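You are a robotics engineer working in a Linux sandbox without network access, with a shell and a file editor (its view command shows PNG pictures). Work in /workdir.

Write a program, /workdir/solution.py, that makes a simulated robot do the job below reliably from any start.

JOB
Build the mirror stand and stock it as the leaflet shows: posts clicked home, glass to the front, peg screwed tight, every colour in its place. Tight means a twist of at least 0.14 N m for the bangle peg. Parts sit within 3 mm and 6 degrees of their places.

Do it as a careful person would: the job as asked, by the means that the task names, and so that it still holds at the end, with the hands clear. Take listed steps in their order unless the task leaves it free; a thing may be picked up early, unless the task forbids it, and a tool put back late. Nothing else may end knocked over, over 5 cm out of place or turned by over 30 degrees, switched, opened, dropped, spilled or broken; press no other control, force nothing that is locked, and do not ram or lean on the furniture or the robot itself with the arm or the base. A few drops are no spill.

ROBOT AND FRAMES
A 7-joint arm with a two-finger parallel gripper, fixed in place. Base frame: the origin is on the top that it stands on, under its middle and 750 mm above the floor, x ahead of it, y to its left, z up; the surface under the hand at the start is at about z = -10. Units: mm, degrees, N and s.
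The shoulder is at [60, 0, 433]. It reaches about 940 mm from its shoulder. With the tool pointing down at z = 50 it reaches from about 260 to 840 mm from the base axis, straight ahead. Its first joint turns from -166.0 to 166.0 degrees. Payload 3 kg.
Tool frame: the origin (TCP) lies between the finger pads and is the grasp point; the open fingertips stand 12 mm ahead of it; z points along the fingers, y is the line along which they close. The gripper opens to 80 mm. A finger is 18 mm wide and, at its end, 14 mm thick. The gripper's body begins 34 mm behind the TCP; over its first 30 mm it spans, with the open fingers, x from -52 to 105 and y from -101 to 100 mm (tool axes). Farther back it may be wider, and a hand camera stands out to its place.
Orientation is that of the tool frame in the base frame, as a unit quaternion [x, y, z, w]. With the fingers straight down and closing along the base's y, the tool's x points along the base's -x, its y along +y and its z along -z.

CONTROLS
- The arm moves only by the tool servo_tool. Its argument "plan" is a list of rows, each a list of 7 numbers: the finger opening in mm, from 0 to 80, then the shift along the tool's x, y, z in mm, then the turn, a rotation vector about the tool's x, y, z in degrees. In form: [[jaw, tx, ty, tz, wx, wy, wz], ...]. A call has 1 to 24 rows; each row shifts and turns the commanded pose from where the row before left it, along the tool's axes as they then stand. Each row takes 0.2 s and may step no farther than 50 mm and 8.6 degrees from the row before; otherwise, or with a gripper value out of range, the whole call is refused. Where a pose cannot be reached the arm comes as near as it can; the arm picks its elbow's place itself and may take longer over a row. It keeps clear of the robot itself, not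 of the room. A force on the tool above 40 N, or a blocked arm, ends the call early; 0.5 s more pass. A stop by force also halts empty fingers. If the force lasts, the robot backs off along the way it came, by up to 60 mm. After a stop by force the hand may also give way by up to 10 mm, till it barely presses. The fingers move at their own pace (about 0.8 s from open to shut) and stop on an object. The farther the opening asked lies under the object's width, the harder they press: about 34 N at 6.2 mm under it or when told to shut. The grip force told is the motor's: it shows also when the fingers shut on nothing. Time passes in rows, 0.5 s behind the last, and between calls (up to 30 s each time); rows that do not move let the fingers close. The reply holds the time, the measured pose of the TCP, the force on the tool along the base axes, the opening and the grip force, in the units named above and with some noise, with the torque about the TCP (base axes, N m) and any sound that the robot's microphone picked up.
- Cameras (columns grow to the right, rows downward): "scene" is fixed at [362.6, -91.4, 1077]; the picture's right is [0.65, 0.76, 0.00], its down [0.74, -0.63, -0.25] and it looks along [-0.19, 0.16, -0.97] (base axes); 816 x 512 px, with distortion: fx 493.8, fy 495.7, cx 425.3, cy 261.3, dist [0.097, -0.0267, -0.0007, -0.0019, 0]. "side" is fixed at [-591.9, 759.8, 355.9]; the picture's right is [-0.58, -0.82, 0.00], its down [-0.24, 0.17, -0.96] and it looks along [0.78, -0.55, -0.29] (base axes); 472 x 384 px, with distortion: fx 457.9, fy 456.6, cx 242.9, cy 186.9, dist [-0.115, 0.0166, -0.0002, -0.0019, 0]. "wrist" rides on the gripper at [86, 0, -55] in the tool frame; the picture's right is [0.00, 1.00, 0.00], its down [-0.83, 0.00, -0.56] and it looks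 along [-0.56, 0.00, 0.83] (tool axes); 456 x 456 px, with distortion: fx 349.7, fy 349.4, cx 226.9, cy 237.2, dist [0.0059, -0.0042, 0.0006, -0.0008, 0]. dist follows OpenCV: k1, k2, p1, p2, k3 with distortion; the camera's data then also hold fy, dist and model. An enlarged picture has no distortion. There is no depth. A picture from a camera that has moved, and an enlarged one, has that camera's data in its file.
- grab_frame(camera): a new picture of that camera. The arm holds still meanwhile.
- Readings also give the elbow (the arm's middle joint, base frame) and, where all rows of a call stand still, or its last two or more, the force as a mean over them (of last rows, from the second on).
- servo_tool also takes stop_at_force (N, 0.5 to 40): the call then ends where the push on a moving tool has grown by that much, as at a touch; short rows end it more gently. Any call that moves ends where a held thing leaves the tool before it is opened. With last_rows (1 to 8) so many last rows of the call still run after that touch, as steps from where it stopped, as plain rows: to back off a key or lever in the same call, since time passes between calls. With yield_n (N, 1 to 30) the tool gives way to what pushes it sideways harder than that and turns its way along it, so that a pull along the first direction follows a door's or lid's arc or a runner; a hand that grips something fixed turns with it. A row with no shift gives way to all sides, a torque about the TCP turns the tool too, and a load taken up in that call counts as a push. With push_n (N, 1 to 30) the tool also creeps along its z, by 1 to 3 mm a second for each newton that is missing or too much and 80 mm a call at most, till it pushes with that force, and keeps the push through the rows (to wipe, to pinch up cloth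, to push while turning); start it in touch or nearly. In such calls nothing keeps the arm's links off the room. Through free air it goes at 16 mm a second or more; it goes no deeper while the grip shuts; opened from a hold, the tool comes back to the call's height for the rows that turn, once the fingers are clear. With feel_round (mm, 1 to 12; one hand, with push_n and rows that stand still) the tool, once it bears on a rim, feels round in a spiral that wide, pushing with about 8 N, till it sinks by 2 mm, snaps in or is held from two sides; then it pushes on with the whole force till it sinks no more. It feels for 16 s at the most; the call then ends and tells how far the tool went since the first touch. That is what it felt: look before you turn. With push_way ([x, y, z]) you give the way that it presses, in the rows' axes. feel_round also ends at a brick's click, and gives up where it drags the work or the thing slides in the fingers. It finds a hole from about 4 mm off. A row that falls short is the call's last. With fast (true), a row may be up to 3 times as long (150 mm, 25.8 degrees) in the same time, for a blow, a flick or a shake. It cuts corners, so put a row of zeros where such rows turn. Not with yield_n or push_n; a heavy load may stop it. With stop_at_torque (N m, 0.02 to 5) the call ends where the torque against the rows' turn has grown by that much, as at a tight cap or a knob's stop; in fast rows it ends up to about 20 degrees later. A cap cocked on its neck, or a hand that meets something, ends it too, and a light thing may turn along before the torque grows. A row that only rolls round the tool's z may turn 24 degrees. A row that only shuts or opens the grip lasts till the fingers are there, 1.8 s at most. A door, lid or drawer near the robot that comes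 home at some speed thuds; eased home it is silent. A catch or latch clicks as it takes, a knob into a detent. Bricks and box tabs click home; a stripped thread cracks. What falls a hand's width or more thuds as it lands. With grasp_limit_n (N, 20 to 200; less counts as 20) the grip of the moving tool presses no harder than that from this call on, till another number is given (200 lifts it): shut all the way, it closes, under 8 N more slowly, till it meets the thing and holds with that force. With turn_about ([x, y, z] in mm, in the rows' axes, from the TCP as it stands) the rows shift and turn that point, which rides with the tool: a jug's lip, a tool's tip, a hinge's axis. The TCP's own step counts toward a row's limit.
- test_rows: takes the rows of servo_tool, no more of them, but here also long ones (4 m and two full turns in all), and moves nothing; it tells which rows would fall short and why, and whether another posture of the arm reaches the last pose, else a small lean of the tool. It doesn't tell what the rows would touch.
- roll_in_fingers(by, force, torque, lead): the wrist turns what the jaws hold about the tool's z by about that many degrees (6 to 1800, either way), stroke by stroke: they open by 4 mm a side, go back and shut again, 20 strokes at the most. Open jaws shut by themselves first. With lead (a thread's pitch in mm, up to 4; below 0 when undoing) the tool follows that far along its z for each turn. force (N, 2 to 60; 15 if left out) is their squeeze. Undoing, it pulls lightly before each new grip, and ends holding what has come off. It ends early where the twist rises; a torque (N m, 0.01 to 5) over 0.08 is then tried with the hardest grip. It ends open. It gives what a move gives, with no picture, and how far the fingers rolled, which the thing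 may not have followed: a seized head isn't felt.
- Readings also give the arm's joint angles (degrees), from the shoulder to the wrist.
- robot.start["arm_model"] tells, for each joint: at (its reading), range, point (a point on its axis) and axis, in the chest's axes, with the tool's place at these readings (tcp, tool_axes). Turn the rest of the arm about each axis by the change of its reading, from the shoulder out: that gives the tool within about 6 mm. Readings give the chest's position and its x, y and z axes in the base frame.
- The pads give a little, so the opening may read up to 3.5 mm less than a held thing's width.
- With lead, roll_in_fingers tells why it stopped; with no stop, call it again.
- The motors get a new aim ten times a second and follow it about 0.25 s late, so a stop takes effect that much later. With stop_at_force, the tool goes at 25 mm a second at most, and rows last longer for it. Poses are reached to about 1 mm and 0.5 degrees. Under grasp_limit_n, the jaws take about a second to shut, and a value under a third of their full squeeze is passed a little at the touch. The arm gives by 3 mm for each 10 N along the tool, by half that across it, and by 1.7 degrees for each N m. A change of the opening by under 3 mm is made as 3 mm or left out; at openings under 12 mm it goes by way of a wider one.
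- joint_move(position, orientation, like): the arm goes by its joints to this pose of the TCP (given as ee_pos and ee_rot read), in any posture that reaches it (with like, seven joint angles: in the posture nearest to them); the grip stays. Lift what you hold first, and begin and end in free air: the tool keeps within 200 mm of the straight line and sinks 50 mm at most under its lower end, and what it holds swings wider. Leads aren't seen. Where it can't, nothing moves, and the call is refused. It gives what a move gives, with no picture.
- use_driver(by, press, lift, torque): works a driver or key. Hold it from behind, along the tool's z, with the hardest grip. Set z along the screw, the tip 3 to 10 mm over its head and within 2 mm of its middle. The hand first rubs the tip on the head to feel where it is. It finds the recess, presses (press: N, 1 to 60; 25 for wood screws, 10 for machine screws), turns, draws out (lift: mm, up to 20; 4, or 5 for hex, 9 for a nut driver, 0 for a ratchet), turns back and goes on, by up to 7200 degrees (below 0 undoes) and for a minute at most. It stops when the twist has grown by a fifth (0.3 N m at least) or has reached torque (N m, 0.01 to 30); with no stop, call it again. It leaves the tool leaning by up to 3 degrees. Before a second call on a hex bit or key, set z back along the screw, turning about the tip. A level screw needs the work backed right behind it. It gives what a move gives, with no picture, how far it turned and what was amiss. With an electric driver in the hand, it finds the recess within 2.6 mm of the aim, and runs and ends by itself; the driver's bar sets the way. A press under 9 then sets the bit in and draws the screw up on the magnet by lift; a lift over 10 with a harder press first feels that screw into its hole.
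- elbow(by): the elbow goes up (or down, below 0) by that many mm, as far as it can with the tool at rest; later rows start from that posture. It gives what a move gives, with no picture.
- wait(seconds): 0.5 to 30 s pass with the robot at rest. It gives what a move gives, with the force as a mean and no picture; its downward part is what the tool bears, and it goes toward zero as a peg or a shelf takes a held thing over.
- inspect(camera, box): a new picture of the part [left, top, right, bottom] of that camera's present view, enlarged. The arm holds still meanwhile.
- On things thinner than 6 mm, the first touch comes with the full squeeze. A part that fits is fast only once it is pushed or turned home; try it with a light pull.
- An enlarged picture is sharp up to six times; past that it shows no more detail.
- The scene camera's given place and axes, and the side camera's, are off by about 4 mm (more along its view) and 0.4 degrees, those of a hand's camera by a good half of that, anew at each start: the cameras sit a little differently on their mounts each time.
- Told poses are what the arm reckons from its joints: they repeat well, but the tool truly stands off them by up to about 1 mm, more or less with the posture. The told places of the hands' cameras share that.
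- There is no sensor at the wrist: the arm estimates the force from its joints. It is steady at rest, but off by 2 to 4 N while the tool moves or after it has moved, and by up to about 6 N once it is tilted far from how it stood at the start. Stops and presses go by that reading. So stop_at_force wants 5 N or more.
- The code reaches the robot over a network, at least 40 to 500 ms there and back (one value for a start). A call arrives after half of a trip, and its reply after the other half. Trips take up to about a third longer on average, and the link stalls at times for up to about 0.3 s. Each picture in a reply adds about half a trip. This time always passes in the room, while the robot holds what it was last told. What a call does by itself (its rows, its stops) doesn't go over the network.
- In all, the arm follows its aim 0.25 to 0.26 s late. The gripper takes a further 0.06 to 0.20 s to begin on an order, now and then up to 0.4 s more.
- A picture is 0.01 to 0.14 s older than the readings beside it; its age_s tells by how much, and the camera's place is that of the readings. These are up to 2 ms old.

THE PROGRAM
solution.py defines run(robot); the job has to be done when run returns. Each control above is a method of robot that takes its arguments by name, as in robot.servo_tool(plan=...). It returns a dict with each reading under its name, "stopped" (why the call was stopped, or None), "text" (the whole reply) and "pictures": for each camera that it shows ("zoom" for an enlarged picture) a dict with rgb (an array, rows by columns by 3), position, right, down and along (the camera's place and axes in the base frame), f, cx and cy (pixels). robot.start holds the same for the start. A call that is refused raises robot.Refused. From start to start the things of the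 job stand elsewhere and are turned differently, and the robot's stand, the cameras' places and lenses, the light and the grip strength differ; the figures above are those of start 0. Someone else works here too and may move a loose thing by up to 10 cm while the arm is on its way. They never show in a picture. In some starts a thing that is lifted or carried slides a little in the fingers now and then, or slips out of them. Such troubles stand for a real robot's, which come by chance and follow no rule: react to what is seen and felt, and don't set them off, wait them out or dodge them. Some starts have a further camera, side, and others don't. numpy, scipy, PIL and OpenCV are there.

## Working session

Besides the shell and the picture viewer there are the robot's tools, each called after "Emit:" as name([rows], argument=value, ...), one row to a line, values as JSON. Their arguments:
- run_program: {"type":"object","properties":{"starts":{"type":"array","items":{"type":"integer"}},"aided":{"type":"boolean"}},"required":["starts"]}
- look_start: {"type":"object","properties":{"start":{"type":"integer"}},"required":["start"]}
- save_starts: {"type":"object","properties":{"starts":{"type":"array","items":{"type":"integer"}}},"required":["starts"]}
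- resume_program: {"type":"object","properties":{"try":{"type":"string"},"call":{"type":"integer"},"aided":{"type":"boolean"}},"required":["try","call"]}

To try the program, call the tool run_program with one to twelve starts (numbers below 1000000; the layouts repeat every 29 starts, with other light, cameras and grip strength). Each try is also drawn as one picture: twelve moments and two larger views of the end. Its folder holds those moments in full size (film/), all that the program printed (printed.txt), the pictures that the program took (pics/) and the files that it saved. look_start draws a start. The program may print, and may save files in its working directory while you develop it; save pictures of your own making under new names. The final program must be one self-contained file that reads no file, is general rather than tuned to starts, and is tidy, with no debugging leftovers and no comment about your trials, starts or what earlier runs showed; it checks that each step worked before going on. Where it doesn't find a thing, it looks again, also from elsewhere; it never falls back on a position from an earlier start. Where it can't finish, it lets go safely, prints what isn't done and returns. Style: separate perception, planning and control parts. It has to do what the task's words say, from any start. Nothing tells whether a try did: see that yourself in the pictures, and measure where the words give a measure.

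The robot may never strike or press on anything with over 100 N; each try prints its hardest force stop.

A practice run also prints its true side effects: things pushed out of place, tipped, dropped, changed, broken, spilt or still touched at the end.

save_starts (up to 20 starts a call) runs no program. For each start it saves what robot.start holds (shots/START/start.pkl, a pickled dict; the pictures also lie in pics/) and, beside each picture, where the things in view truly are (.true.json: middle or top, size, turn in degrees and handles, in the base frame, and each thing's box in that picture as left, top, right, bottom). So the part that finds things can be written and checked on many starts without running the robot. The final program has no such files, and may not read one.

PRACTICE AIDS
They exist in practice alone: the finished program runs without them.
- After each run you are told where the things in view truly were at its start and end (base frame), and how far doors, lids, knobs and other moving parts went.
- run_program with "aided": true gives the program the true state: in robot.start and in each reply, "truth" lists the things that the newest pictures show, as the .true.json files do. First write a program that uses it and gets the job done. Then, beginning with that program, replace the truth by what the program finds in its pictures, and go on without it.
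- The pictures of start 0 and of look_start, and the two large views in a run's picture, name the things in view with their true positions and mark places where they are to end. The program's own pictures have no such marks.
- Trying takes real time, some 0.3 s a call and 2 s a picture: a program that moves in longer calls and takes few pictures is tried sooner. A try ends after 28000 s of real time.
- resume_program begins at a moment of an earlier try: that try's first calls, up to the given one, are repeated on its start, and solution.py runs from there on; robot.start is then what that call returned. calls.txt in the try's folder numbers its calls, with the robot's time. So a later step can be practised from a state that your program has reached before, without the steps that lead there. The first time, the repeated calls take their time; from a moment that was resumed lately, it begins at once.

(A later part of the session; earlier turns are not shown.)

```bash
cd /workdir/dev; cat parts/62_eyes.py
```

```text
SEARCH_STOPS = [(0, 0, 0), (330, 60, 0), (500, -150, 0), (0, -220, 0), (-500, -150, 0), (-330, 60, 0)]  # from the board


class Scout:
    """Moves the arm about in free air and keeps the world up to date with what the cameras show."""

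    def __init__(self, arm, world):
        self.arm, self.world = arm, world
        self.load = Boxes()  # what the hand holds, in the tool's frame
        self.target = None  # where the tool was last sent

    def travel(self, q, onward=()):
        """Brings the tool to where a posture has it, with the arm so that it can go on to the further poses."""
        arm, world = self.arm, self.world
        hand = PALM + finger_boxes(max(arm.jaw, arm.width))
        ends = [arm_frames(q)[0, 7], *onward]
        self.target, planned = ends[-1], solve_joints(ends[-1][None], q)[0]
        for attempt in range(6):
            path = plan_path(world, arm.joints, q, hand, self.load)
            if path is None:
                keep('nopath', world=world, a=arm.joints, b=q, hand=hand, load=self.load)
                raise Setback("there is no free way for the arm")
            tools = [*arm_frames(path[::2])[:, 7], *ends]
            if attempt:
                if all((arm.swing if roomy else arm.follow)(leg) for leg, roomy in legs(world, path, hand + self.load)):
                    break
                log('off the path', arm.joints)
            elif comes_through(world, arm.joints, tools, planned) and arm.reaches(tools):
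                if arm.follow(path) and comes_through(world, arm.joints, ends, planned):
                    return
        log('by joints', q, arm.joints)
        if apart(arm.told, ends[0])[0] > 8 or (onward and not arm.reaches(onward)):
            raise Setback("the arm does not reach there")

    def look_round(self, points, distance, count, margin, slant=25.0, ignore=()):
        """Pictures of some points from several sides."""
        views = []
        for _ in range(count):
            q = plan_view(self.world, self.arm.joints, points, distance, [v.T for v in views], slant, self.load, ignore)
            if q is not None:
                self.travel(q)
                if self.arm.jaw < 80 and not len(self.load.T):
                    self.arm.set_jaw(80)
                views.append(self.arm.look(points, margin))
                views[-1].blinds += self.load.at(views[-1].tool)
        if not views:
            raise Setback("there is no place to look from")
        return views

    def withdraw(self):
        """Takes the hand up and clear of everything."""
        return self.world.board is None or bool(self.look_over(self.world.board[:3, 3], 1))

    def find_layout(self):
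        """Finds the board and the trays roughly, with the arm held high at one heading after another."""
        arm, world = self.arm, self.world
        arm.move(raised(arm.tool, max(0.0, 400 - arm.tool[2, 3])))
        table = TableMap()
        side = np.sign(arm.tool[1, 3]) or 1
        for heading in (85, 30, -30, -85, 0):
            arm.take_posture(np.array([side * heading, -20, 0, 120, 0, 102, 0.0]))
            for camera in ("scene", "wrist"):
                table.add(arm.overview(camera))
            poses, shown = table.layout()
            log('layout', shown)
            if shown > 0.7:
                break
        if shown < 0.4:
            raise Setback("the board and the trays are not to be seen")
        world.board, world.parts_tray, world.stock_tray = poses
        world.room = world.board.copy()

    def measure_board(self):
        """Finds the board exactly, and calibrates the arm and its camera on it."""
        arm, world = self.arm, self.world
        points = apply(world.board, [(x, y, 0) for x in (-170, 0, 170) for y in (-75, 0, 75)])
        for distance in (300, 360):
            views = self.look_round(points, distance, 6, 25)
            fingers = [arm.look(apply(arm.tool, [(0, side * 45, 2)]), 24) for side in (-1, 1)]
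            for view in fingers:
                view.blinds = Boxes()
            keep('calibration', views=views, fingers=fingers, board=world.board)
            calibration, world.board = calibrate(views, fingers, world.board)
            if calibration is not None:
                break
        else:
            raise Setback("the board does not show clearly")
        arm.calibration, arm.cast = calibration, np.median([view.white[1:] for view in views], 0)
        for view in views:
            calibration.place(view)
        log('board', world.board[:3, 3], yaw_of(world.board))
        world.room = world.board.copy()
        for tray in (world.parts_tray, world.stock_tray):
            tray[2, 3] = world.table + TRAY_FLOOR
        return views

    def look_over(self, centre, count=3):
        """Wide pictures of the table round a point."""
        points = disc_grid(160, 110) + (*centre[:2], self.world.table + 36)
        return self.look_round(points, 400, count, 150, 20)

    def measure_tray(self, rough, shape):
        views = []
        for _ in range(2):
            views += self.look_over(rough[:3, 3])
            score, tray = locate_tray(views, shape, rough)
            log('tray', score)
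            if score > LIKELY:
                return tray, views
        raise Setback("a tray does not show clearly")

    def measure_leaflet(self, views):
        """Finds the leaflet; as long as it is not found, all the room where it may stand is avoided."""
        world = self.world
        points = apply(world.board @ LEAFLET_PLACE, [(x, -40, z) for x in (0, 125, 250) for z in (40, 120)])
        for _ in range(2):
            views += self.look_round(points, 400, 1, 200, 45)
            score, leaflet = locate_leaflet(views, world)
            log('leaflet', score)
            if score > SURE:
                world.leaflet = leaflet
                return

    def survey(self):
        """Finds the board, the leaflet, the trays and the parts that show plainly."""
        world = self.world
        self.find_layout()
        views = self.measure_board()
        self.measure_leaflet(views)
        world.stock_tray, stock_views = self.measure_tray(world.stock_tray, STOCK_TRAY)
        world.parts_tray, parts_views = self.measure_tray(world.parts_tray, PARTS_TRAY)
        views += stock_views + parts_views
        keep('survey', views=views, world=world)
        for part in world.parts.values():
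            part.last_place = (world.parts_tray if part.kind in (POST, MIRROR, RAIL, PEG) else world.stock_tray)[:3, 3]
            self.spot(part, views, part.last_place, SURE)
        return True

    def spot(self, part, views, centre, least, radius=330):
        """Takes a part's pose from the views if it shows well enough; gives the best sighting anyway."""
        score, T = locate(views, self.world, part, centre, radius)
        log('spot', part.name, score, None if T is None else np.array([apply(T, part.kind.middle), T[:3, 2]]).ravel())
        if score > least:
            part.T = T
        return score, T

    def review(self, views):
        """Brings the trays and the loose parts that some views show up to date."""
        world = self.world
        for tray, shape in ((world.parts_tray, PARTS_TRAY), (world.stock_tray, STOCK_TRAY)):
            tray[:] = relocate_tray(views, shape, tray)
        for part in world.parts.values():
            if part.T is not None and not part.placed:
                part.last_place, part.T = part.middle, relocate(views, world, part)

    def find_lost(self):
        """Searches for every part whose place is not known: round where it was last, then all over the table."""
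        world = self.world
        stops = apply(world.board, SEARCH_STOPS)
        while lost := [part for part in world.parts.values() if part.T is None]:
            part = lost[0]
            centres = [part.last_place] + sorted(stops, key=lambda stop: norm(stop - part.last_place))
            for least, centre in itertools.product((SURE, LIKELY), centres):
                views = self.look_over(centre)
                keep('search', views=views, world=world, name=part.name)
                self.review(views)
                score, T = self.spot(part, views, centre, SURE)
                if part.T is None and score > 0.3:
                    views += self.look_round(part.kind.shape.boxes.at(T).corners(), 260, 2, 45)
                    self.spot(part, views, apply(T, part.kind.middle), least, 100)
                for other in lost[1:]:
                    if other.T is None:
                        self.spot(other, views, centre, SURE)
                if part.T is not None:
                    break
            else:
                raise DeadEnd(f"the {part.name} is not to be found")

    def track_board(self, part):
        """Brings the board's pose up to date if the camera faces a part's seat; tells whether it showed from here."""
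        world, boxes = self.world, part.kind.shape.boxes
        points = apply(world.seat(part).T, boxes.corners() * (1, 1, 0))
        view = self.arm.look(points, 70)
        if view.inside(view.project(points)).mean() < 0.25:
            return False
        blinds = world.loose_on_board() + (Boxes() if part.T is None else boxes.at(part.T))
        board, score = fit_board([view], world, (blinds + self.load.at(view.tool)).grown(1.0), points.mean(0))
        log('board', score, board[:3, 3] - world.board[:3, 3], yaw_of(inv(world.board) @ board))
        keep('seat', view=view, T=board, T0=world.board, blinds=blinds, shape=world.assembly())
        if score > 0.45:
            world.move_board(board)
        else:
            self.find_board()
        return score > 0.45

    def find_board(self):
        """Brings the board's pose up to date by wide views, even if it has slid far."""
        world = self.world
        views = self.look_round(BOARD.boxes.at(world.board).corners(), 340, 3, 110)
        board, score = fit_board(views, world, world.loose_on_board().grown(1.0), world.board[:3, 3], 120, 36)
        log('board again', score, board[:3, 3] - world.board[:3, 3], yaw_of(inv(world.board) @ board))
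        if score > 0.4:
            world.move_board(board)

    def check(self, part, seat=None):
        """Takes a part's pose from a close look, from elsewhere if it is hidden here; tells whether it is there."""
        shape, blinds = part.kind.shape, self.world.obstacles(part).grown(-0.5)
        corners = shape.boxes.at(part.T).corners()
        if shape.hidden(part.T, (self.arm.tool @ CAMERA)[:3, 3], blinds) < 0.75:
            view = self.arm.look(corners)
        else:
            log('hidden', part.name)
            view = self.look_round(corners, 220, 1, 8, ignore=[part])[0]
        T = fit_closely(view, part, blinds, seat)
        if T is None:
            part.missed_at.append(part.middle)
            part.lose()
        part.T = T
        return T is not None

    def inspect_work(self):
        """Looks at the board from several sides; a part that is not in its place any more counts as lost."""
        world = self.world
        placed = [part for part in world.parts.values() if part.placed]
        views = self.look_round(np.array([part.middle for part in placed]), 340, 3, 70, 35, placed)
        board, score = fit_board(views, world, world.loose_on_board().grown(1.0), world.board[:3, 3])
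        if score > 0.4:
            world.move_board(board)
        keep('final', views=views, world=world)
        for part in placed:
            if part.kind not in (POST, PEG, RACK, HOLDER) and relocate(views, world, part, 0.3) is None:
                part.lose()
        return True
```

```bash
cd /workdir/dev; sed -n 1,347p parts/30_view.py; sed -n 387,420p parts/30_view.py
```

```text
# ==================================================================== perception


def log_colour(rgb):
    """Log brightness, log of red over green and log of green over blue."""
    log = np.log(rgb + 4.0)
    return np.stack([log.mean(-1), log[..., 0] - log[..., 1], log[..., 1] - log[..., 2]], -1)


class View:
    """An enlarged (hence undistorted) picture and the pose of its camera."""

    def __init__(self, picture, joints=None, cast=None):
        axes = np.column_stack([picture[k] for k in ("right", "down", "along")])
        u, _, vt = np.linalg.svd(axes)
        self.told = np.eye(4)
        self.told[:3, :3], self.told[:3, 3] = u @ vt, picture["position"]
        self.T, self.joints, self.tool = self.told, joints, None
        self.f, self.centre = picture["f"], np.array([picture["cx"], picture["cy"]])
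        self.rgb = np.asarray(picture["rgb"])
        self.size = np.array(self.rgb.shape[1::-1])
        self.log = np.log(self.blurred(0.9) + 12)
        self.blinds = Boxes()  # the robot's own parts in this picture
        self.cast = cast  # the hue that white has in this camera's wider pictures
        self._edge_maps, self._likenesses = {}, {}

    @property
    def eye(self):
        return self.T[:3, 3]

    def blurred(self, sigma):
        return cv2.GaussianBlur(self.rgb.astype(np.float32), (0, 0), sigma)

    def in_frame(self, frame):
        """The same picture, with places reckoned in another frame."""
        view = copy.copy(self)
        view.T, view.blinds = inv(frame) @ self.T, self.blinds.at(inv(frame))
        return view

    def pixels(self, in_camera):
        return self.centre + self.f * in_camera[..., :2] / np.maximum(in_camera[..., 2:], 1.0)

    def project(self, points):
        return self.pixels(apply(inv(self.T), points))

    def inside(self, uv, margin=2.0):
        return ((uv >= margin) & (uv <= self.size - 1 - margin)).all(-1)

    def sees(self, points, blinds=Boxes()):
        return self.inside(self.project(points)) & ~(blinds + self.blinds).hide(points, self.eye)

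    def edge_map(self, radius):
        """For eight directions, how clear an edge lies within a radius of each pixel, from 0 to 255."""
        radius = int(round(radius))
        if radius not in self._edge_maps:
            gx, gy = (cv2.Sobel(self.log, -1, *order) / 8 for order in ((1, 0), (0, 1)))
            xx, yy, xy = (gx * gx).sum(2), (gy * gy).sum(2), (gx * gy).sum(2)
            direction, clear = np.arctan2(2 * xy, xx - yy) / 2, (xx + yy) / (xx + yy + 0.04 ** 2)
            disc = cv2.getStructuringElement(cv2.MORPH_ELLIPSE, (2 * radius + 1,) * 2)
            maps = [cv2.dilate(clear * np.cos(direction - k * np.pi / 8) ** 8, disc) for k in range(8)]
            self._edge_maps[radius] = np.uint8([255 * cv2.GaussianBlur(m, (0, 0), 0.3 + radius / 2) for m in maps])
        return self._edge_maps[radius]

    def colour(self):
        return log_colour(self.blurred(1.0))

    def white(self):
        """The log colour of the table, which is the commonest among bright and nearly grey pixels."""
        colour = self.colour[::4, ::4].reshape(-1, 3)
        colour = colour[colour[:, 0] > np.percentile(colour[:, 0], 40)]
        white = np.array([np.nan, *((0, 0) if self.cast is None else self.cast)])
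        for radius in (0.25, 0.12, 0.08) if self.cast is None else (0.07, 0.05):
            near = norm(colour[:, 1:] - white[1:]) < radius
            if near.mean() > 0.1:
                white = np.median(colour[near], 0)
        return white

    def without_shading(self):
        """The same picture with edges only where the hue changes."""
        view = copy.copy(self)
        view.log, view._edge_maps = np.ascontiguousarray(self.colour[..., 1:]), {}
        return view

    def likeness(self, name):
        """How much each pixel looks like a colour; glass is whatever does not look like the mirror's back."""
        if name == "glass":
            return 1 - self.likeness("cream")
        if name not in self._likenesses:
            a, b, width, darkest, lightest = COLOURS[name]
            colour, along = self.colour - self.white, np.subtract(b, a)
            light, off = colour[..., 0], colour[..., 1:] - a
            off -= np.clip(off @ along / (along @ along), 0, 1)[..., None] * along
            lit = ramp(light, darkest - 0.3, darkest) * ramp(light, lightest + 0.3, lightest)
            if len(self._likenesses) > 3:
                self._likenesses.clear()
            self._likenesses[name] = np.float32(np.nan_to_num(lit, nan=1.0) / (1 + (norm(off) / (1.4 * width)) ** 6))
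        return self._likenesses[name]


def sample(image, uv):
    """Bilinear samples of an image at an array of pixel places."""
    flat = uv.reshape(-1, 2).astype(np.float32)
    width = 1024
    grid = np.pad(flat, ((0, -len(flat) % width), (0, 0))).reshape(-1, width, 2)
    values = cv2.remap(image, grid, None, cv2.INTER_LINEAR, borderMode=cv2.BORDER_REPLICATE)
    return values.reshape(grid.shape[0] * width, -1)[:len(flat)].reshape(uv.shape[:-1] + image.shape[2:])


class Trace:
    """The picture edges that lie near a shape's visible edges in one view."""

    STEPS = 41
    CLEAR = 0.03  # step in log brightness per pixel that makes a clear edge

    def __init__(self, view, shape, in_camera, reach, blinds):
        self.view = view
        rows = shape.visible(inv(in_camera)[:3, 3])
        p = apply(in_camera, rows[:, :3])
        keep = view.inside(view.pixels(p)) & (p[:, 2] > 20)
        keep[keep] = ~(blinds + view.blinds).hide(apply(view.T, p[keep]), view.eye)
        rows, p = rows[keep], p[keep]
        self.points, self.uv = rows[:, :3], view.pixels(p)
        size = np.ptp(shape.edges.points, axis=0)
        thirds = 2.99 * (self.points - shape.edges.points.min(0)) / size.max()
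        self.groups = np.array([abs(rows[:, 3:6]).argmax(1), thirds[:, size.argmax()]], int)
        self.scale = view.f / p[:, 2]
        tangent = view.pixels(p + rows[:, 3:6] @ in_camera[:3, :3].T) - self.uv
        self.length = np.minimum(norm(tangent) / self.scale, 1)
        tangent = unit(tangent)
        self.normal = tangent[:, ::-1] * (1, -1)
        parallel = (tangent @ tangent.T) ** 8 @ self.length
        self.weight = self.length / np.sqrt(1 + parallel / 6)  # rare directions count more
        self.offset = self.strength = np.zeros((0, 1))
        if len(p):
            self._find_edges(tangent, np.maximum(reach * self.scale, 4.0))

    def _find_edges(self, tangent, reach):
        offset = reach[:, None] * np.linspace(-1, 1, self.STEPS)
        spacing = offset[:, 1:2] - offset[:, :1]
        half = np.maximum(0.7, spacing / 2)[..., None] * self.normal[:, None]
        line = self.uv[:, None] + offset[..., None] * self.normal[:, None]
        line = line + np.array([-1.5, 0, 1.5])[:, None, None, None] * tangent[:, None]
        step = norm((sample(self.view.log, line + half) - sample(self.view.log, line - half)).mean(0)) / 1.4
        left, mid, right = step[:, :-2], step[:, 1:-1], step[:, 2:]
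        peak = (mid >= left) & (mid > right)
        shift = np.clip(0.5 * (right - left) / np.maximum(2 * mid - left - right, 1e-9), -0.5, 0.5)
        self.offset = offset[:, 1:-1] + shift * spacing
        self.strength = np.where(peak, mid, 0)

    def moved(self, in_camera):
        """How far each sample moves across its edge, in pixels, for another pose."""
        return ((self.view.pixels(apply(in_camera, self.points)) - self.uv) * self.normal).sum(1)

    def match(self, moved, tolerance):
        """For each sample the way to its likeliest edge, in pixels, and the trust in that edge."""
        way = self.offset - moved[:, None]
        near = np.exp(-0.5 * (way / np.maximum(tolerance * self.scale, 1.0)[:, None]) ** 2)
        best = np.arange(len(way)), (np.minimum(self.strength, 8 * self.CLEAR) ** 0.7 * near).argmax(1)
        strength = self.strength[best]
        return way[best], near[best] * strength ** 2 / (strength ** 2 + self.CLEAR ** 2)


class Fit:
    """Adjusts the numbers x till the shapes' edges lie on the pictures' edges.

    scene(x) lists (view, shape, the shape's pose in that camera); spread is how
    far each number is expected to lie from zero, reach how far off an edge may be.
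    """

    def __init__(self, scene, spread, reach=4.0, blinds=Boxes(), finest=0.4):
        spread = np.asarray(spread, float)
        self.x = np.zeros(len(spread))
        tolerance = reach / 2
        while True:
            self.traces = [Trace(*item, 2.5 * tolerance, blinds) for item in scene(self.x)]
            self._settle(scene, spread, tolerance)
            if tolerance <= finest:
                break
            tolerance = max(finest, tolerance * 0.6)
        trust = [t.match(m, finest)[1] for t, m in zip(self.traces, self._moved(scene, self.x))]
        self.trust, self.weight = np.concatenate(trust), np.concatenate([t.weight for t in self.traces])
        self.evidence = self.trust @ self.weight
        self.score = self.evidence / (self.weight.sum() + 1)

    @property
    def strict_score(self):
        """A score that also wants edges in each direction and along the shape's whole length."""
        members = np.hstack([t.groups for t in self.traces])[:, None] == np.arange(3)[:, None]
        weakest = ((members @ (self.trust * self.weight) + 0.7) / (members @ self.weight + 1)).min(1)
        return np.mean([self.score, *np.minimum(weakest, self.score)])

    def _moved(self, scene, x):
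        return [t.moved(item[2]) for t, item in zip(self.traces, scene(x))]

    def _settle(self, scene, spread, tolerance):
        scale = np.concatenate([t.scale for t in self.traces])
        length = np.concatenate([t.length for t in self.traces])
        noise = np.hypot(1.0, scale * tolerance)
        h = 0.01
        J = np.column_stack([np.concatenate(self._moved(scene, self.x + d)) / h for d in np.eye(len(spread)) * h])
        for _ in range(4):
            matches = [t.match(m, tolerance) for t, m in zip(self.traces, self._moved(scene, self.x))]
            way, trust = (np.concatenate(part) for part in zip(*matches))
            JW = J.T * (trust * length / noise ** 2)
            self.covariance = np.linalg.inv(JW @ J + np.diag(spread ** -2.0))
            self.x = self.x + self.covariance @ (JW @ way - self.x / spread ** 2)


def refine(views, shape, T, spread, reach=3.0, blinds=Boxes(), finest=0.4, about=None):
    """The pose near T at which a shape fits the views, and that fit.

    spread gives the expected error along the base axes and about them, at a point or the shape's middle.
    """
    middle = pose(*(apply(T, shape.edges.points.mean(0)) if about is None else about))
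    local, cameras = inv(middle) @ T, [inv(view.T) @ middle for view in views]

    def scene(x):
        moved = twist(x) @ local
        return [(view, shape, camera @ moved) for view, camera in zip(views, cameras)]

    fit = Fit(scene, np.maximum(spread, 1e-3), reach, blinds, finest)
    return middle @ twist(fit.x) @ local, fit


def disc_grid(radius, step):
    line = np.arange(-(radius // step), radius // step + 1) * step
    grid = np.array([(x, y, 0.0) for x in line for y in line])
    return grid[norm(grid) <= radius]


def colour_scores(views, shape, own, T, shifts=np.zeros((1, 3)), blinds=Boxes(), spots=None):
    """For each shift of a pose, the share of a shape's spots that show their colours."""
    spots = shape.spots if spots is None else spots
    total, count = np.zeros(len(shifts)), np.zeros(len(shifts))
    for view in views if len(spots) else ():
        eye = apply(inv(T), view.eye)
        fronts = spots + (eye - spots) * shape.boxes.front(spots, eye)[:, None]
        names, fronts = shape.colours_at(fronts, own), apply(T, fronts)
        uv = view.pixels(apply(inv(view.T), fronts) + (shifts @ view.T[:3, :3])[:, None])
        shown = view.inside(uv) & ~(blinds + view.blinds).hide(fronts, view.eye)
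        for name in set(names):
            total += (sample(view.likeness(name), uv[:, names == name]) * shown[:, names == name]).sum(1)
        count += shown.sum(1)
    return total / (count + 0.15 * len(spots)) if len(spots) else np.full(len(shifts), 0.8)


def edge_scores(views, shape, T, shifts, step, blinds=Boxes(), most=90):
    """For each shift of a pose, how well a shape's edges show to within half a step."""
    total, weight = np.zeros(len(shifts)), np.zeros(len(shifts))
    for view in views:
        rows = shape.visible(apply(inv(T), view.eye))
        rows = rows[np.linspace(0, len(rows) - 1, min(most, len(rows))).astype(int)]
        points = apply(T, rows[:, :3])
        shown = ~(blinds + view.blinds).hide(points, view.eye)
        if not shown.any():
            continue
        scale = view.f / norm(points.mean(0) - view.eye)
        along = view.project(points + rows[:, 3:6] @ T[:3, :3].T) - view.project(points)
        direction = np.rint(np.arctan2(along[:, 1], along[:, 0]) * 8 / np.pi + 4).astype(int) % 8
        length = norm(along) / max(norm(along).sum(), 1e-6)
        uv = view.pixels(apply(inv(view.T), points) + (shifts @ view.T[:3, :3])[:, None])
        counts = view.inside(uv) * shown * length
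        u, v = np.moveaxis(np.clip(uv + 0.5, 0, view.size - 1).astype(int), 2, 0)
        total += (view.edge_map(min(0.5 * step * scale, 20))[direction, v, u] * counts).sum(1) / 255
        weight += counts.sum(1)
    return total / (weight + 0.15)


def sweep(views, shape, poses, shifts, step, blinds=Boxes(), most=90):
    """Each of the poses shifted to where a shape's edges show best, the best of them first."""
    scores = np.array([edge_scores(views, shape, T, shifts, step, blinds, most) for T in poses])
    return [shifted(poses[k], shifts[scores[k].argmax()]) for k in np.argsort(-scores.max(1), kind="stable")]


def spun(T, angles, about=(0, 0, 0)):
    """The pose turned about the upright through one of its points, by each angle."""
    pivot = pose(*apply(T, about))
    return [pivot @ pose(yaw=a) @ inv(pivot) @ T for a in angles]


def level_reach(shape, T):
    """How far a shape reaches sideways from its heart."""
    return norm((shape.edges.points - shape.heart) @ T[:2, :3].T).max()


def best_fit(views, shape, guesses, spread, reach, blinds=Boxes(), finest=0.4):
    """The best score and pose that any of the guesses can be refined to."""
    fits = [refine(views, shape, T, spread, reach, blinds, finest) for T in guesses]
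    return max(((fit.score, T) for T, fit in fits), key=first)


class Calibration:
    """How the wrist camera sits on its mount, and by how much the joints are off their readings."""

    SPREAD = np.array([2.5] * 3 + [0.3] * 3 + [0.12] * 7)

    def __init__(self, x=np.zeros(13)):
        self.camera, self.bias = CAMERA @ twist(x[:6]), x[6:]

    def correction(self, joints):
        told, true = arm_frames([joints, joints + self.bias])[:, 7]
        return true @ inv(told)

    def place(self, view):
        view.tool = self.correction(view.joints) @ view.told @ inv(CAMERA)
        view.T = view.tool @ self.camera


def calibrate(board_views, finger_views, rough):
    """The calibration and the board's pose that explain views of the board and of the open fingers."""
    boards, fingers = [], []
    guesses = [raised(T, dz) for T in spun(rough, np.arange(-4.5, 5, 1.5)) for dz in (-12, -6, 0, 6, 12)]
    for view in board_views:
        near = sweep([view], BOARD, guesses, disc_grid(36, 4), 4)
        score, T = best_fit([view], BOARD, near[:3], (4, 4, 4, 1, 1, 2), 7, finest=0.3)
        log('board view', score)
        if score > 0.6:
            boards.append((view, view.project(apply(T, BOARD.edges.points[::20]))))
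    for view in finger_views:
        view = view.in_frame(view.T)
        near = sweep([view], FINGER_MARKS, [raised(inv(CAMERA), dz) for dz in range(-8, 9, 2)], disc_grid(9, 0.5), 0.5)
        score, T = best_fit([view], FINGER_MARKS, near[:3], (1, 1, 2, 0.3, 0.3, 0.3), 1, finest=0.15)
        log('finger view', score)
        if score > 0.55:
            fingers.append((view, view.project(apply(T, FINGER_MARKS.edges.points[::8]))))
    if len(boards) < 4 or len(fingers) < 2:
        return None, rough

    def misses(x):
        trial, board, off = Calibration(x[:13]), rough @ pose(*x[13:]), [x[:13] / Calibration.SPREAD]
        for view, uv in boards:
            trial.place(view)
            off.append((view.project(apply(board, BOARD.edges.points[::20])) - uv)[view.inside(uv)].ravel() / 1.5)
        for view, uv in fingers:
            marks = apply(inv(trial.camera), FINGER_MARKS.edges.points[::8])
            off.append((view.pixels(marks) - uv)[view.inside(uv)].ravel() / 4)
        return np.concatenate(off)

    x = optimize.least_squares(misses, np.zeros(17)).x
    log('calibration', x, np.sqrt((misses(x) ** 2).mean()))
    return Calibration(x[:13]), rough @ pose(*x[13:])


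def fit_closely(view, part, blinds, seat=None):
    """A part's pose in a close view, or None if it does not show.

    A part that stands free may be off sideways, and one in a seat may sit too high.
    """
    shape = part.kind.shape
    if seat is None:
        yaws = np.arange(-5, 6) * 70 / max(level_reach(shape, part.T), 28)
        guesses = sweep([view], shape, spun(part.T, yaws, shape.heart), disc_grid(6, 1.2), 1.2, blinds)[:4]
        spread = (1.5, 1.5, 0.3, 0.2, 0.2, 2)
    else:
        guesses = [raised(part.T, dz) for dz in np.arange(3, min(seat.entry, 30) + 1, 3)]
        spread = (0.4, 0.4, 1.5, 1, 1, 1.5)
    fits = [refine([view], shape, T, spread, 3.0, blinds, 0.35, part.T[:3, 3]) for T in [part.T] + guesses]
    T, fit = max(fits, key=lambda item: item[1].score - apart(item[0], part.T)[0] / 100)
    colour = colour_scores([view], shape, part.colour, T, blinds=blinds)[0]
    log('check', part.name, fit.score, colour, T[:3, 3] - part.T[:3, 3], rotvec(T @ inv(part.T)))
    keep('check', view=view, name=part.name, T=T, T0=part.T, blinds=blinds)
    return T if fit.score > (0.52 if seat is None else 0.64) - 0.1 * ramp(colour, 0.1, 0.5) else None


def fit_board(views, world, blinds, about, radius=15.0, angle=3.0):
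    """The board's pose and how well it shows there; it is light and may have slid on the table."""
    shape = world.assembly()
    best, fit = refine(views, shape, world.board, (0.8, 0.8, 0, 0, 0, 0.2), 2.5, blinds, about=about)
    score, step = fit.score, 2 + radius / 30
    guesses = spun(world.board, np.arange(-angle, angle + 0.1, step / 2.5))
    for guess in sweep(views, shape, guesses, disc_grid(radius, step), step, blinds, 200)[:3]:
        slid_to, fit = refine(views, shape, guess, (3, 3, 0, 0, 0, 1), 1.5 * step, blinds, about=about)
        if fit.score > score + 0.06:
            best, score = slid_to, fit.score - 0.05
    return best, score
```

```bash
cd /workdir/dev; sed -n '/^class Kind/,$p' parts/20_kit.py | cut -c1-150
```

```text
class Kind:
    """A sort of loose part.  Its frame lies in the middle of its foot as it stands in place.

    It looks the same after a turn by symmetry (0: round), comes to rest in one of the attitudes
    on a level top, and sits as deep as stand in its holder on the tray.
    """

    def __init__(self, shape, height, symmetry, attitudes, ways_to_hold, stand=0.0):
        self.shape, self.height, self.stand = shape, height, stand
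        self.attitudes = [raised(A, -shape.edges.at(A).points[:, 2].min(initial=0)) for A in attitudes]
        clear = box_clearance(PALM, [grasp.T for grasp in ways_to_hold], shape.boxes) > 1.5
        self.grasps = list(itertools.compress(ways_to_hold, clear))
        self.round = symmetry == 0
        self.turns = range(0, 360, symmetry or 15)
        self.middle = np.array([0, 0, height / 2])
        spins = np.array([pose(yaw=a) for a in self.turns])
        for grasp in self.grasps:  # grasps that the symmetry makes alike share a family
            grasp.family = min(T.tobytes() for T in np.rint(100 * spins @ grasp.T + 0.01).astype(int))

    def aligned(self, T, like):
        """Of the poses that look the same as T, the one nearest to another."""
        D = inv(T) @ like
        yaw = np.degrees(np.arctan2(D[1, 0] - D[0, 1], D[0, 0] + D[1, 1]))
        return T @ pose(yaw=yaw if self.round else yaw - wrap(yaw, self.turns.step))

    def misfit(self, T, wanted):
        """How far a part's middle is from where it is wanted, and by what angle it is off."""
        middle = pose(*self.middle)
        return apart(T @ middle, self.aligned(wanted, T) @ middle)


UPRIGHT, ON_SIDE, ON_BACK = pose(), turn(y=90), turn(x=90)
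HALVES, CROSSWISE, QUARTERS, ALL_ROUND = (0, 180), (90, 270), (0, 90, 180, 270), range(0, 360, 15)
LEANS, FLAT = (0, 7, 14, 22, 30, 40, 50), (70, 90, 110, 130)

POST = Kind(post_shape(), PIN_TOP, 180, (ON_SIDE, ON_BACK, UPRIGHT), grasps([(0, 0, 122, 0)], HALVES, LEANS, 22)
            + grasps([(0, 0, 122, 3)], CROSSWISE, LEANS, 22)
            + grasps([(0, 0, z, 8 - z / 30) for z in np.linspace(17, 133, 7)],
                     QUARTERS, (26, 35, 50, *FLAT, 145, 154), 22, 0, 6.5),
            POST_STAND_HEIGHT)
MIRROR = Kind(mirror_shape(), 124, 360, (),
              grasps([(x, 0, z, abs(x - 15) / 10 + (z - 102) / 30) for x in (0, -15, 15, 30) for z in (102, 113)],
                     HALVES, (0, 10, 20, 25, 30, 35), 6), MIRROR_STAND_HEIGHT)
RAIL = Kind(rail_shape(), 12, 180, (UPRIGHT, ON_BACK),
            grasps([(x, 0, z, abs(x - 25) / 15 + (z - 6) / 10) for x in (0, -25, 25, -70, 70) for z in (6, 10.5)],
                   HALVES, LEANS + (56,), 22))
PEG = Kind(peg_shape(), 52, 0, (UPRIGHT, ON_SIDE), grasps([(0, 0, 30, 0)], ALL_ROUND, (0, 35, 40, 45, 50), 39)
           + grasps([(0, 0, 24, -2)], ALL_ROUND, FLAT, 39) + by_ends(52, ALL_ROUND))
HOLDER = Kind(holder_shape(), 45, 180, (UPRIGHT, ON_SIDE, ON_BACK),
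              grasps([(x, 0, z, abs(x) / 15 + (z - 28) / 12) for x in (0, -15, 15, -30, 30) for z in (28, 36, 44)],
                     CROSSWISE, LEANS + (60,), 36))
RACK = Kind(rack_shape(), 28, 180, (UPRIGHT, ON_BACK),
            grasps([(x, 0, z, abs(x) / 20 + (z - 22) / 10) for x in (0, -20, 20, -40, 40, -58, 58) for z in (22, 28)],
                   HALVES, LEANS, 36)
            + [grasp for x, wall in ((0, 13.4), (-33, 13.4), (33, 13.4), (-63.65, 8.7), (63.65, 8.7))
               for z, leans in ((22, (0,)), (28, (0, 5)), (30.5, (0, 8, 14)))
               for grasp in grasps([(0, x, z, abs(x) / 20 + (z - 22) / 3)], CROSSWISE, leans, wall)])
LIPSTICK = Kind(lipstick_shape(), 72, 90, (UPRIGHT, ON_SIDE),
                grasps([(0, 0, 50, 0), (0, 0, 62, 0.8), (0, 0, 68, 1.4)], QUARTERS, LEANS, 19) + by_ends(72, QUARTERS)
                + grasps([(0, 0, z, 6 - z / 20) for z in (10, 28, 46, 64)], QUARTERS, (35, 50) + FLAT, 19, depth=7))
POLISH = Kind(polish_shape(), 66, 0, (UPRIGHT, ON_SIDE),
              grasps([(0, 0, 52, 0), (0, 0, 57, 0.4)], ALL_ROUND, (0, 45), 14)
              + grasps([(0, 0, 57, 2.4)], ALL_ROUND, (11, 20, 32, 70, 90), 14)
              + grasps([(0, 0, 19, 6)], ALL_ROUND, (45, 90, 130), 28) + by_ends(66, ALL_ROUND))
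BANGLE = Kind(bangle_shape(), 16, 0, (UPRIGHT,),
              grasps([(0, 0, 12, 0), (0, 0, 15, 0.4), (0, 0, 20, 3)], ALL_ROUND, (0, 15, 30, 45), 60))
BY_HANDLE = (grasps([(0, 0, z, abs(z - 75) / 30) for z in (80, 65, 50)], ALL_ROUND, (45,), 13)
             + grasps([(0, 0, z, abs(z - 75) / 30 - 2) for z in range(45, 81, 7)], ALL_ROUND, (90,), 13)
             + grasps([(0, 0, 70, 0.2)], ALL_ROUND, (110, 130), 13)
             + [grasp for lean in (90, 110, 130)  # the handle's end lies so low that only the fingertips get at it
                for grasp in grasps([(0, 0, z, -z / 30) for z in (10, 20, 35)],
                                    ALL_ROUND, (lean,), 13, depth=lean / 10 - 2)])
POWDER_BRUSH = Kind(brush_shape(16), 123, 0, (turn(y=84.9), UPRIGHT), by_bristles(30) + BY_HANDLE, BRUSH_STAND_HEIGHT)
BLUSHER_BRUSH = Kind(brush_shape(11), 123, 0, (turn(y=87.6), UPRIGHT), by_bristles(20) + BY_HANDLE, BRUSH_STAND_HEIGHT)

for way in MIRROR.grasps:  # the camera should see past the mirror's end, down to its lower corner
    way.cost += 4 * (abs((way.T @ CAMERA)[0, 3]) < 90)
for way in POST.grasps + LIPSTICK.grasps + POLISH.grasps + POWDER_BRUSH.grasps + BLUSHER_BRUSH.grasps:
    way.cost += 4 * ramp(norm((way.T @ CAMERA)[:2, 3]), 55, 20)  # and it should see slim things from their side

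KINDS = {"first post": POST, "second post": POST, "mirror": MIRROR, "top rail": RAIL, "bangle peg": PEG,
         "brush holder": HOLDER, "lipstick rack": RACK, **dict.fromkeys(SOCKETS, LIPSTICK),
         **dict.fromkeys(WELLS, POLISH), "bangle": BANGLE,
         "black powder brush": POWDER_BRUSH, "white blusher brush": BLUSHER_BRUSH}


class Seat:
    """A place for a part: its pose there, how far above it starts to enter, and how far it may be left to sink."""

    def __init__(self, T, entry=0.0, sink=0.0, press=8.0, threaded=False):
        self.T, self.entry, self.sink, self.press, self.threaded = T, entry, sink, press, threaded
        self.final = False

    def on(self, board):
        seat = copy.copy(self)
        seat.T, seat.final = board @ self.T, True
        return seat


SEATS = {  # in the board's frame
    "first post": Seat(pose(*MORTISES[1], 0.5 - TENON), TENON, press=30),
    "second post": Seat(pose(*MORTISES[0], 0.5 - TENON), TENON, press=30),
    "mirror": Seat(pose(0, 55, 0.5), POST_TOP - TENON, press=12),
    "top rail": Seat(pose(0, 55, POST_TOP - TENON), PIN_TOP - POST_TOP, press=20),
    "bangle peg": Seat(pose(*STUD, STUD_COLLAR), STUD_HEIGHT - STUD_COLLAR, threaded=True),
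    "brush holder": Seat(pose(*HOLDER_POCKET, -POCKET_DEPTH), POCKET_DEPTH, 6),
    "lipstick rack": Seat(pose(*RACK_POCKET, -POCKET_DEPTH), POCKET_DEPTH, 9),
    **{name: Seat(pose(*RACK_POCKET) @ pose(x, 0, 28 - POCKET_DEPTH - SOCKET_DEPTH), SOCKET_DEPTH, 17)
       for name, x in SOCKETS.items()},
    **{name: Seat(pose(*xy, -POCKET_DEPTH), POCKET_DEPTH, 6) for name, xy in WELLS.items()},
    "bangle": Seat(pose(*STUD), 52, 12),
    **{name: Seat(pose(*HOLDER_POCKET) @ pose(0, y, 45 - POCKET_DEPTH - BRUSH_HOLE_DEPTH), BRUSH_HOLE_DEPTH, 26)
       for name, y in BRUSH_HOLES.items()}}
STEPS = (("first post", "second post"), ("mirror",), ("top rail",), ("bangle peg",), ("lipstick rack", "brush holder"),
         tuple(SOCKETS), ("yellow nail polish", "teal nail polish", "bangle"), tuple(BRUSH_HOLES))


class Part:
    def __init__(self, name):
        self.name, self.kind, self.colour = name, KINDS[name], name.split()[0]
        self.T = None  # where it is, if known and not in the hand
        self.last_place = None  # round where to look for it otherwise
        self.taken = self.placed = False
        self.missed_at = []  # places where a close look did not show it

    def credit(self, T):
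        """How far a sighting is to be believed."""
        return 0.75 ** sum(norm(apply(T, self.kind.middle) - place) < 25 for place in self.missed_at)

    def lose(self):
        self.last_place, self.T, self.placed = self.middle, None, False

    @property
    def middle(self):
        return apply(self.T, self.kind.middle)


class World:
    """Where everything is, as far as it has been seen."""

    def __init__(self):
        self.room = self.board = self.parts_tray = self.stock_tray = self.leaflet = None
        self.parts = {name: Part(name) for name in KINDS}
        self.mishaps = []  # tool poses at which something did not work

    @property
    def table(self):
        return self.board[2, 3] - BOARD_THICKNESS

    def seat(self, part):
        return SEATS[part.name].on(self.board)

    def depth_in_seat(self, part, T):
        """How far a part at T has entered its seat; 0 if it is elsewhere."""
        seat = self.seat(part)
        off = apply(inv(seat.T), T[:3, 3])
        return max(0.0, seat.entry - off[2]) * (norm(off[:2]) < 4.5 and part.kind.misfit(T, seat.T)[1] < 10)

    def stands(self, part):
        """The poses that a part would have in the stands on the trays."""
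        places = {POST: POST_STANDS, RAIL: [RAIL_STAND], MIRROR: [(*MIRROR_STAND, 0, yaw) for yaw in HALVES]}
        return ([self.parts_tray @ pose(*place) for place in places.get(part.kind, ())]
                + [self.stock_tray @ pose(*xy) for xy in BRUSH_STANDS.values() if part.name in BRUSH_STANDS])

    @property
    def tops(self):
        return (self.parts_tray, TRAY_HALF), (self.stock_tray, TRAY_HALF), (self.board, BOARD_HALF)

    def floor(self, points):
        """The height of the table, tray, board or fitted block under each point."""
        z = np.full(len(points), self.table)
        blocks = [(raised(p.T, p.kind.height), p.kind.shape.edges.points[:, :2].max(0))
                  for p in self.parts.values() if p.placed and p.kind in (RACK, HOLDER)]
        for T, half in (*self.tops, *blocks):
            z[(abs(apply(inv(T), points)[:, :2]) < half).all(1)] = max(T[2, 3], self.table)
        return z

    def riders(self, T):
        """A thing's pose and, for a tray or the board, the poses of the parts on it."""
        return [T] + [part.T for top, half in self.tops if top is T for part in self.parts.values()
                      if part.T is not None and (abs(apply(inv(T), part.middle)[:2]) < half).all()]

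    def slide(self, T, motion):
        for rider in self.riders(T):
            rider[:] = motion @ rider

    @contextlib.contextmanager
    def supposing(self, T, motion):
        """The world as it would be with the thing at a pose slid along."""
        before = [(rider, rider.copy()) for rider in self.riders(T)]
        self.slide(T, motion)
        yield
        for rider, place in before:
            rider[:] = place

    @contextlib.contextmanager
    def without(self, poses):
        """The world as it would be with the things at some poses gone."""
        with contextlib.ExitStack() as stack:
            for T in poses:
                stack.enter_context(self.supposing(T, pose(z=-2000)))
            yield

    def mistrust(self, tool):
        """The cost of a tool pose for being like those that did not work."""
        return sum(4 * ramp(norm(np.divide(apart(tool, T), (60, 60))), 1, 0) for T in self.mishaps)

    def move_board(self, T):
        for part in self.parts.values():
            if part.placed:
                part.T = T @ inv(self.board) @ part.T
        self.board = T

    def over_table(self, points):
        """Which points lie within the spread of things that stand on the table."""
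        feet = [apply(T, np.array([(x, y, 0) for x in (-1, 1) for y in (-1, 1)]) * (*TRAY_HALF, 0))
                for T in (self.parts_tray, self.stock_tray, pose())]
        feet += [] if self.leaflet is None else [LEAFLET.boxes.at(self.leaflet).corners()[:8]]
        hull = cv2.convexHull(np.vstack(feet)[:, :2].astype(np.float32))
        return np.array([cv2.pointPolygonTest(hull, (float(x), float(y)), False) > 0 for x, y, _ in points])

    def fixtures(self):
        if self.board is None:
            return Boxes()
        if self.leaflet is None:
            leaflet = LEAFLET.boxes.grown((140, 35, 10)).at(self.board @ LEAFLET_PLACE)
        else:
            leaflet = LEAFLET.boxes.at(self.leaflet)
        return (ROOM.at(raised(self.room, self.table - self.room[2, 3])) + BOARD.boxes.at(self.board) + leaflet
                + PARTS_TRAY.boxes.at(self.parts_tray) + STOCK_TRAY.boxes.at(self.stock_tray))

    def assembly(self):
        """The shape of the board with what is fixed on it."""
        fixed = [(p.kind.shape, SEATS[p.name].T)
                 for p in self.parts.values() if p.placed and p.kind in (POST, RACK, HOLDER)]
        return Shape(sum((shape.edges.at(T) for shape, T in fixed), BOARD.edges),
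                     sum((shape.boxes.at(T) for shape, T in fixed), BOARD.boxes))

    def loose_on_board(self):
        loose = [p for p in self.parts.values() if p.placed and p.kind not in (POST, RACK, HOLDER)]
        return sum((p.kind.shape.boxes.at(p.T) for p in loose), Boxes())

    def solids(self, *but):
        """The boxes of the parts whose places are known."""
        known = [p for p in self.parts.values() if p.T is not None and p not in but]
        return sum((p.kind.shape.boxes.at(p.T) for p in known), Boxes())

    def haunts(self):
        """The room that the parts outside the stands may take up once someone has moved them."""
        loose = [p for p in self.parts.values()
                 if p.T is not None and not p.placed and not (p.kind.stand and p.T[2, 2] > 0.9)]
        corners = [p.kind.shape.boxes.at(p.T).corners() for p in loose]
        return Boxes.spans(*(np.column_stack([c.min(0), c.max(0)]) for c in corners)).grown((100, 100, 0))

    def obstacles(self, *but):
        return self.solids(*but) + self.fixtures()
```

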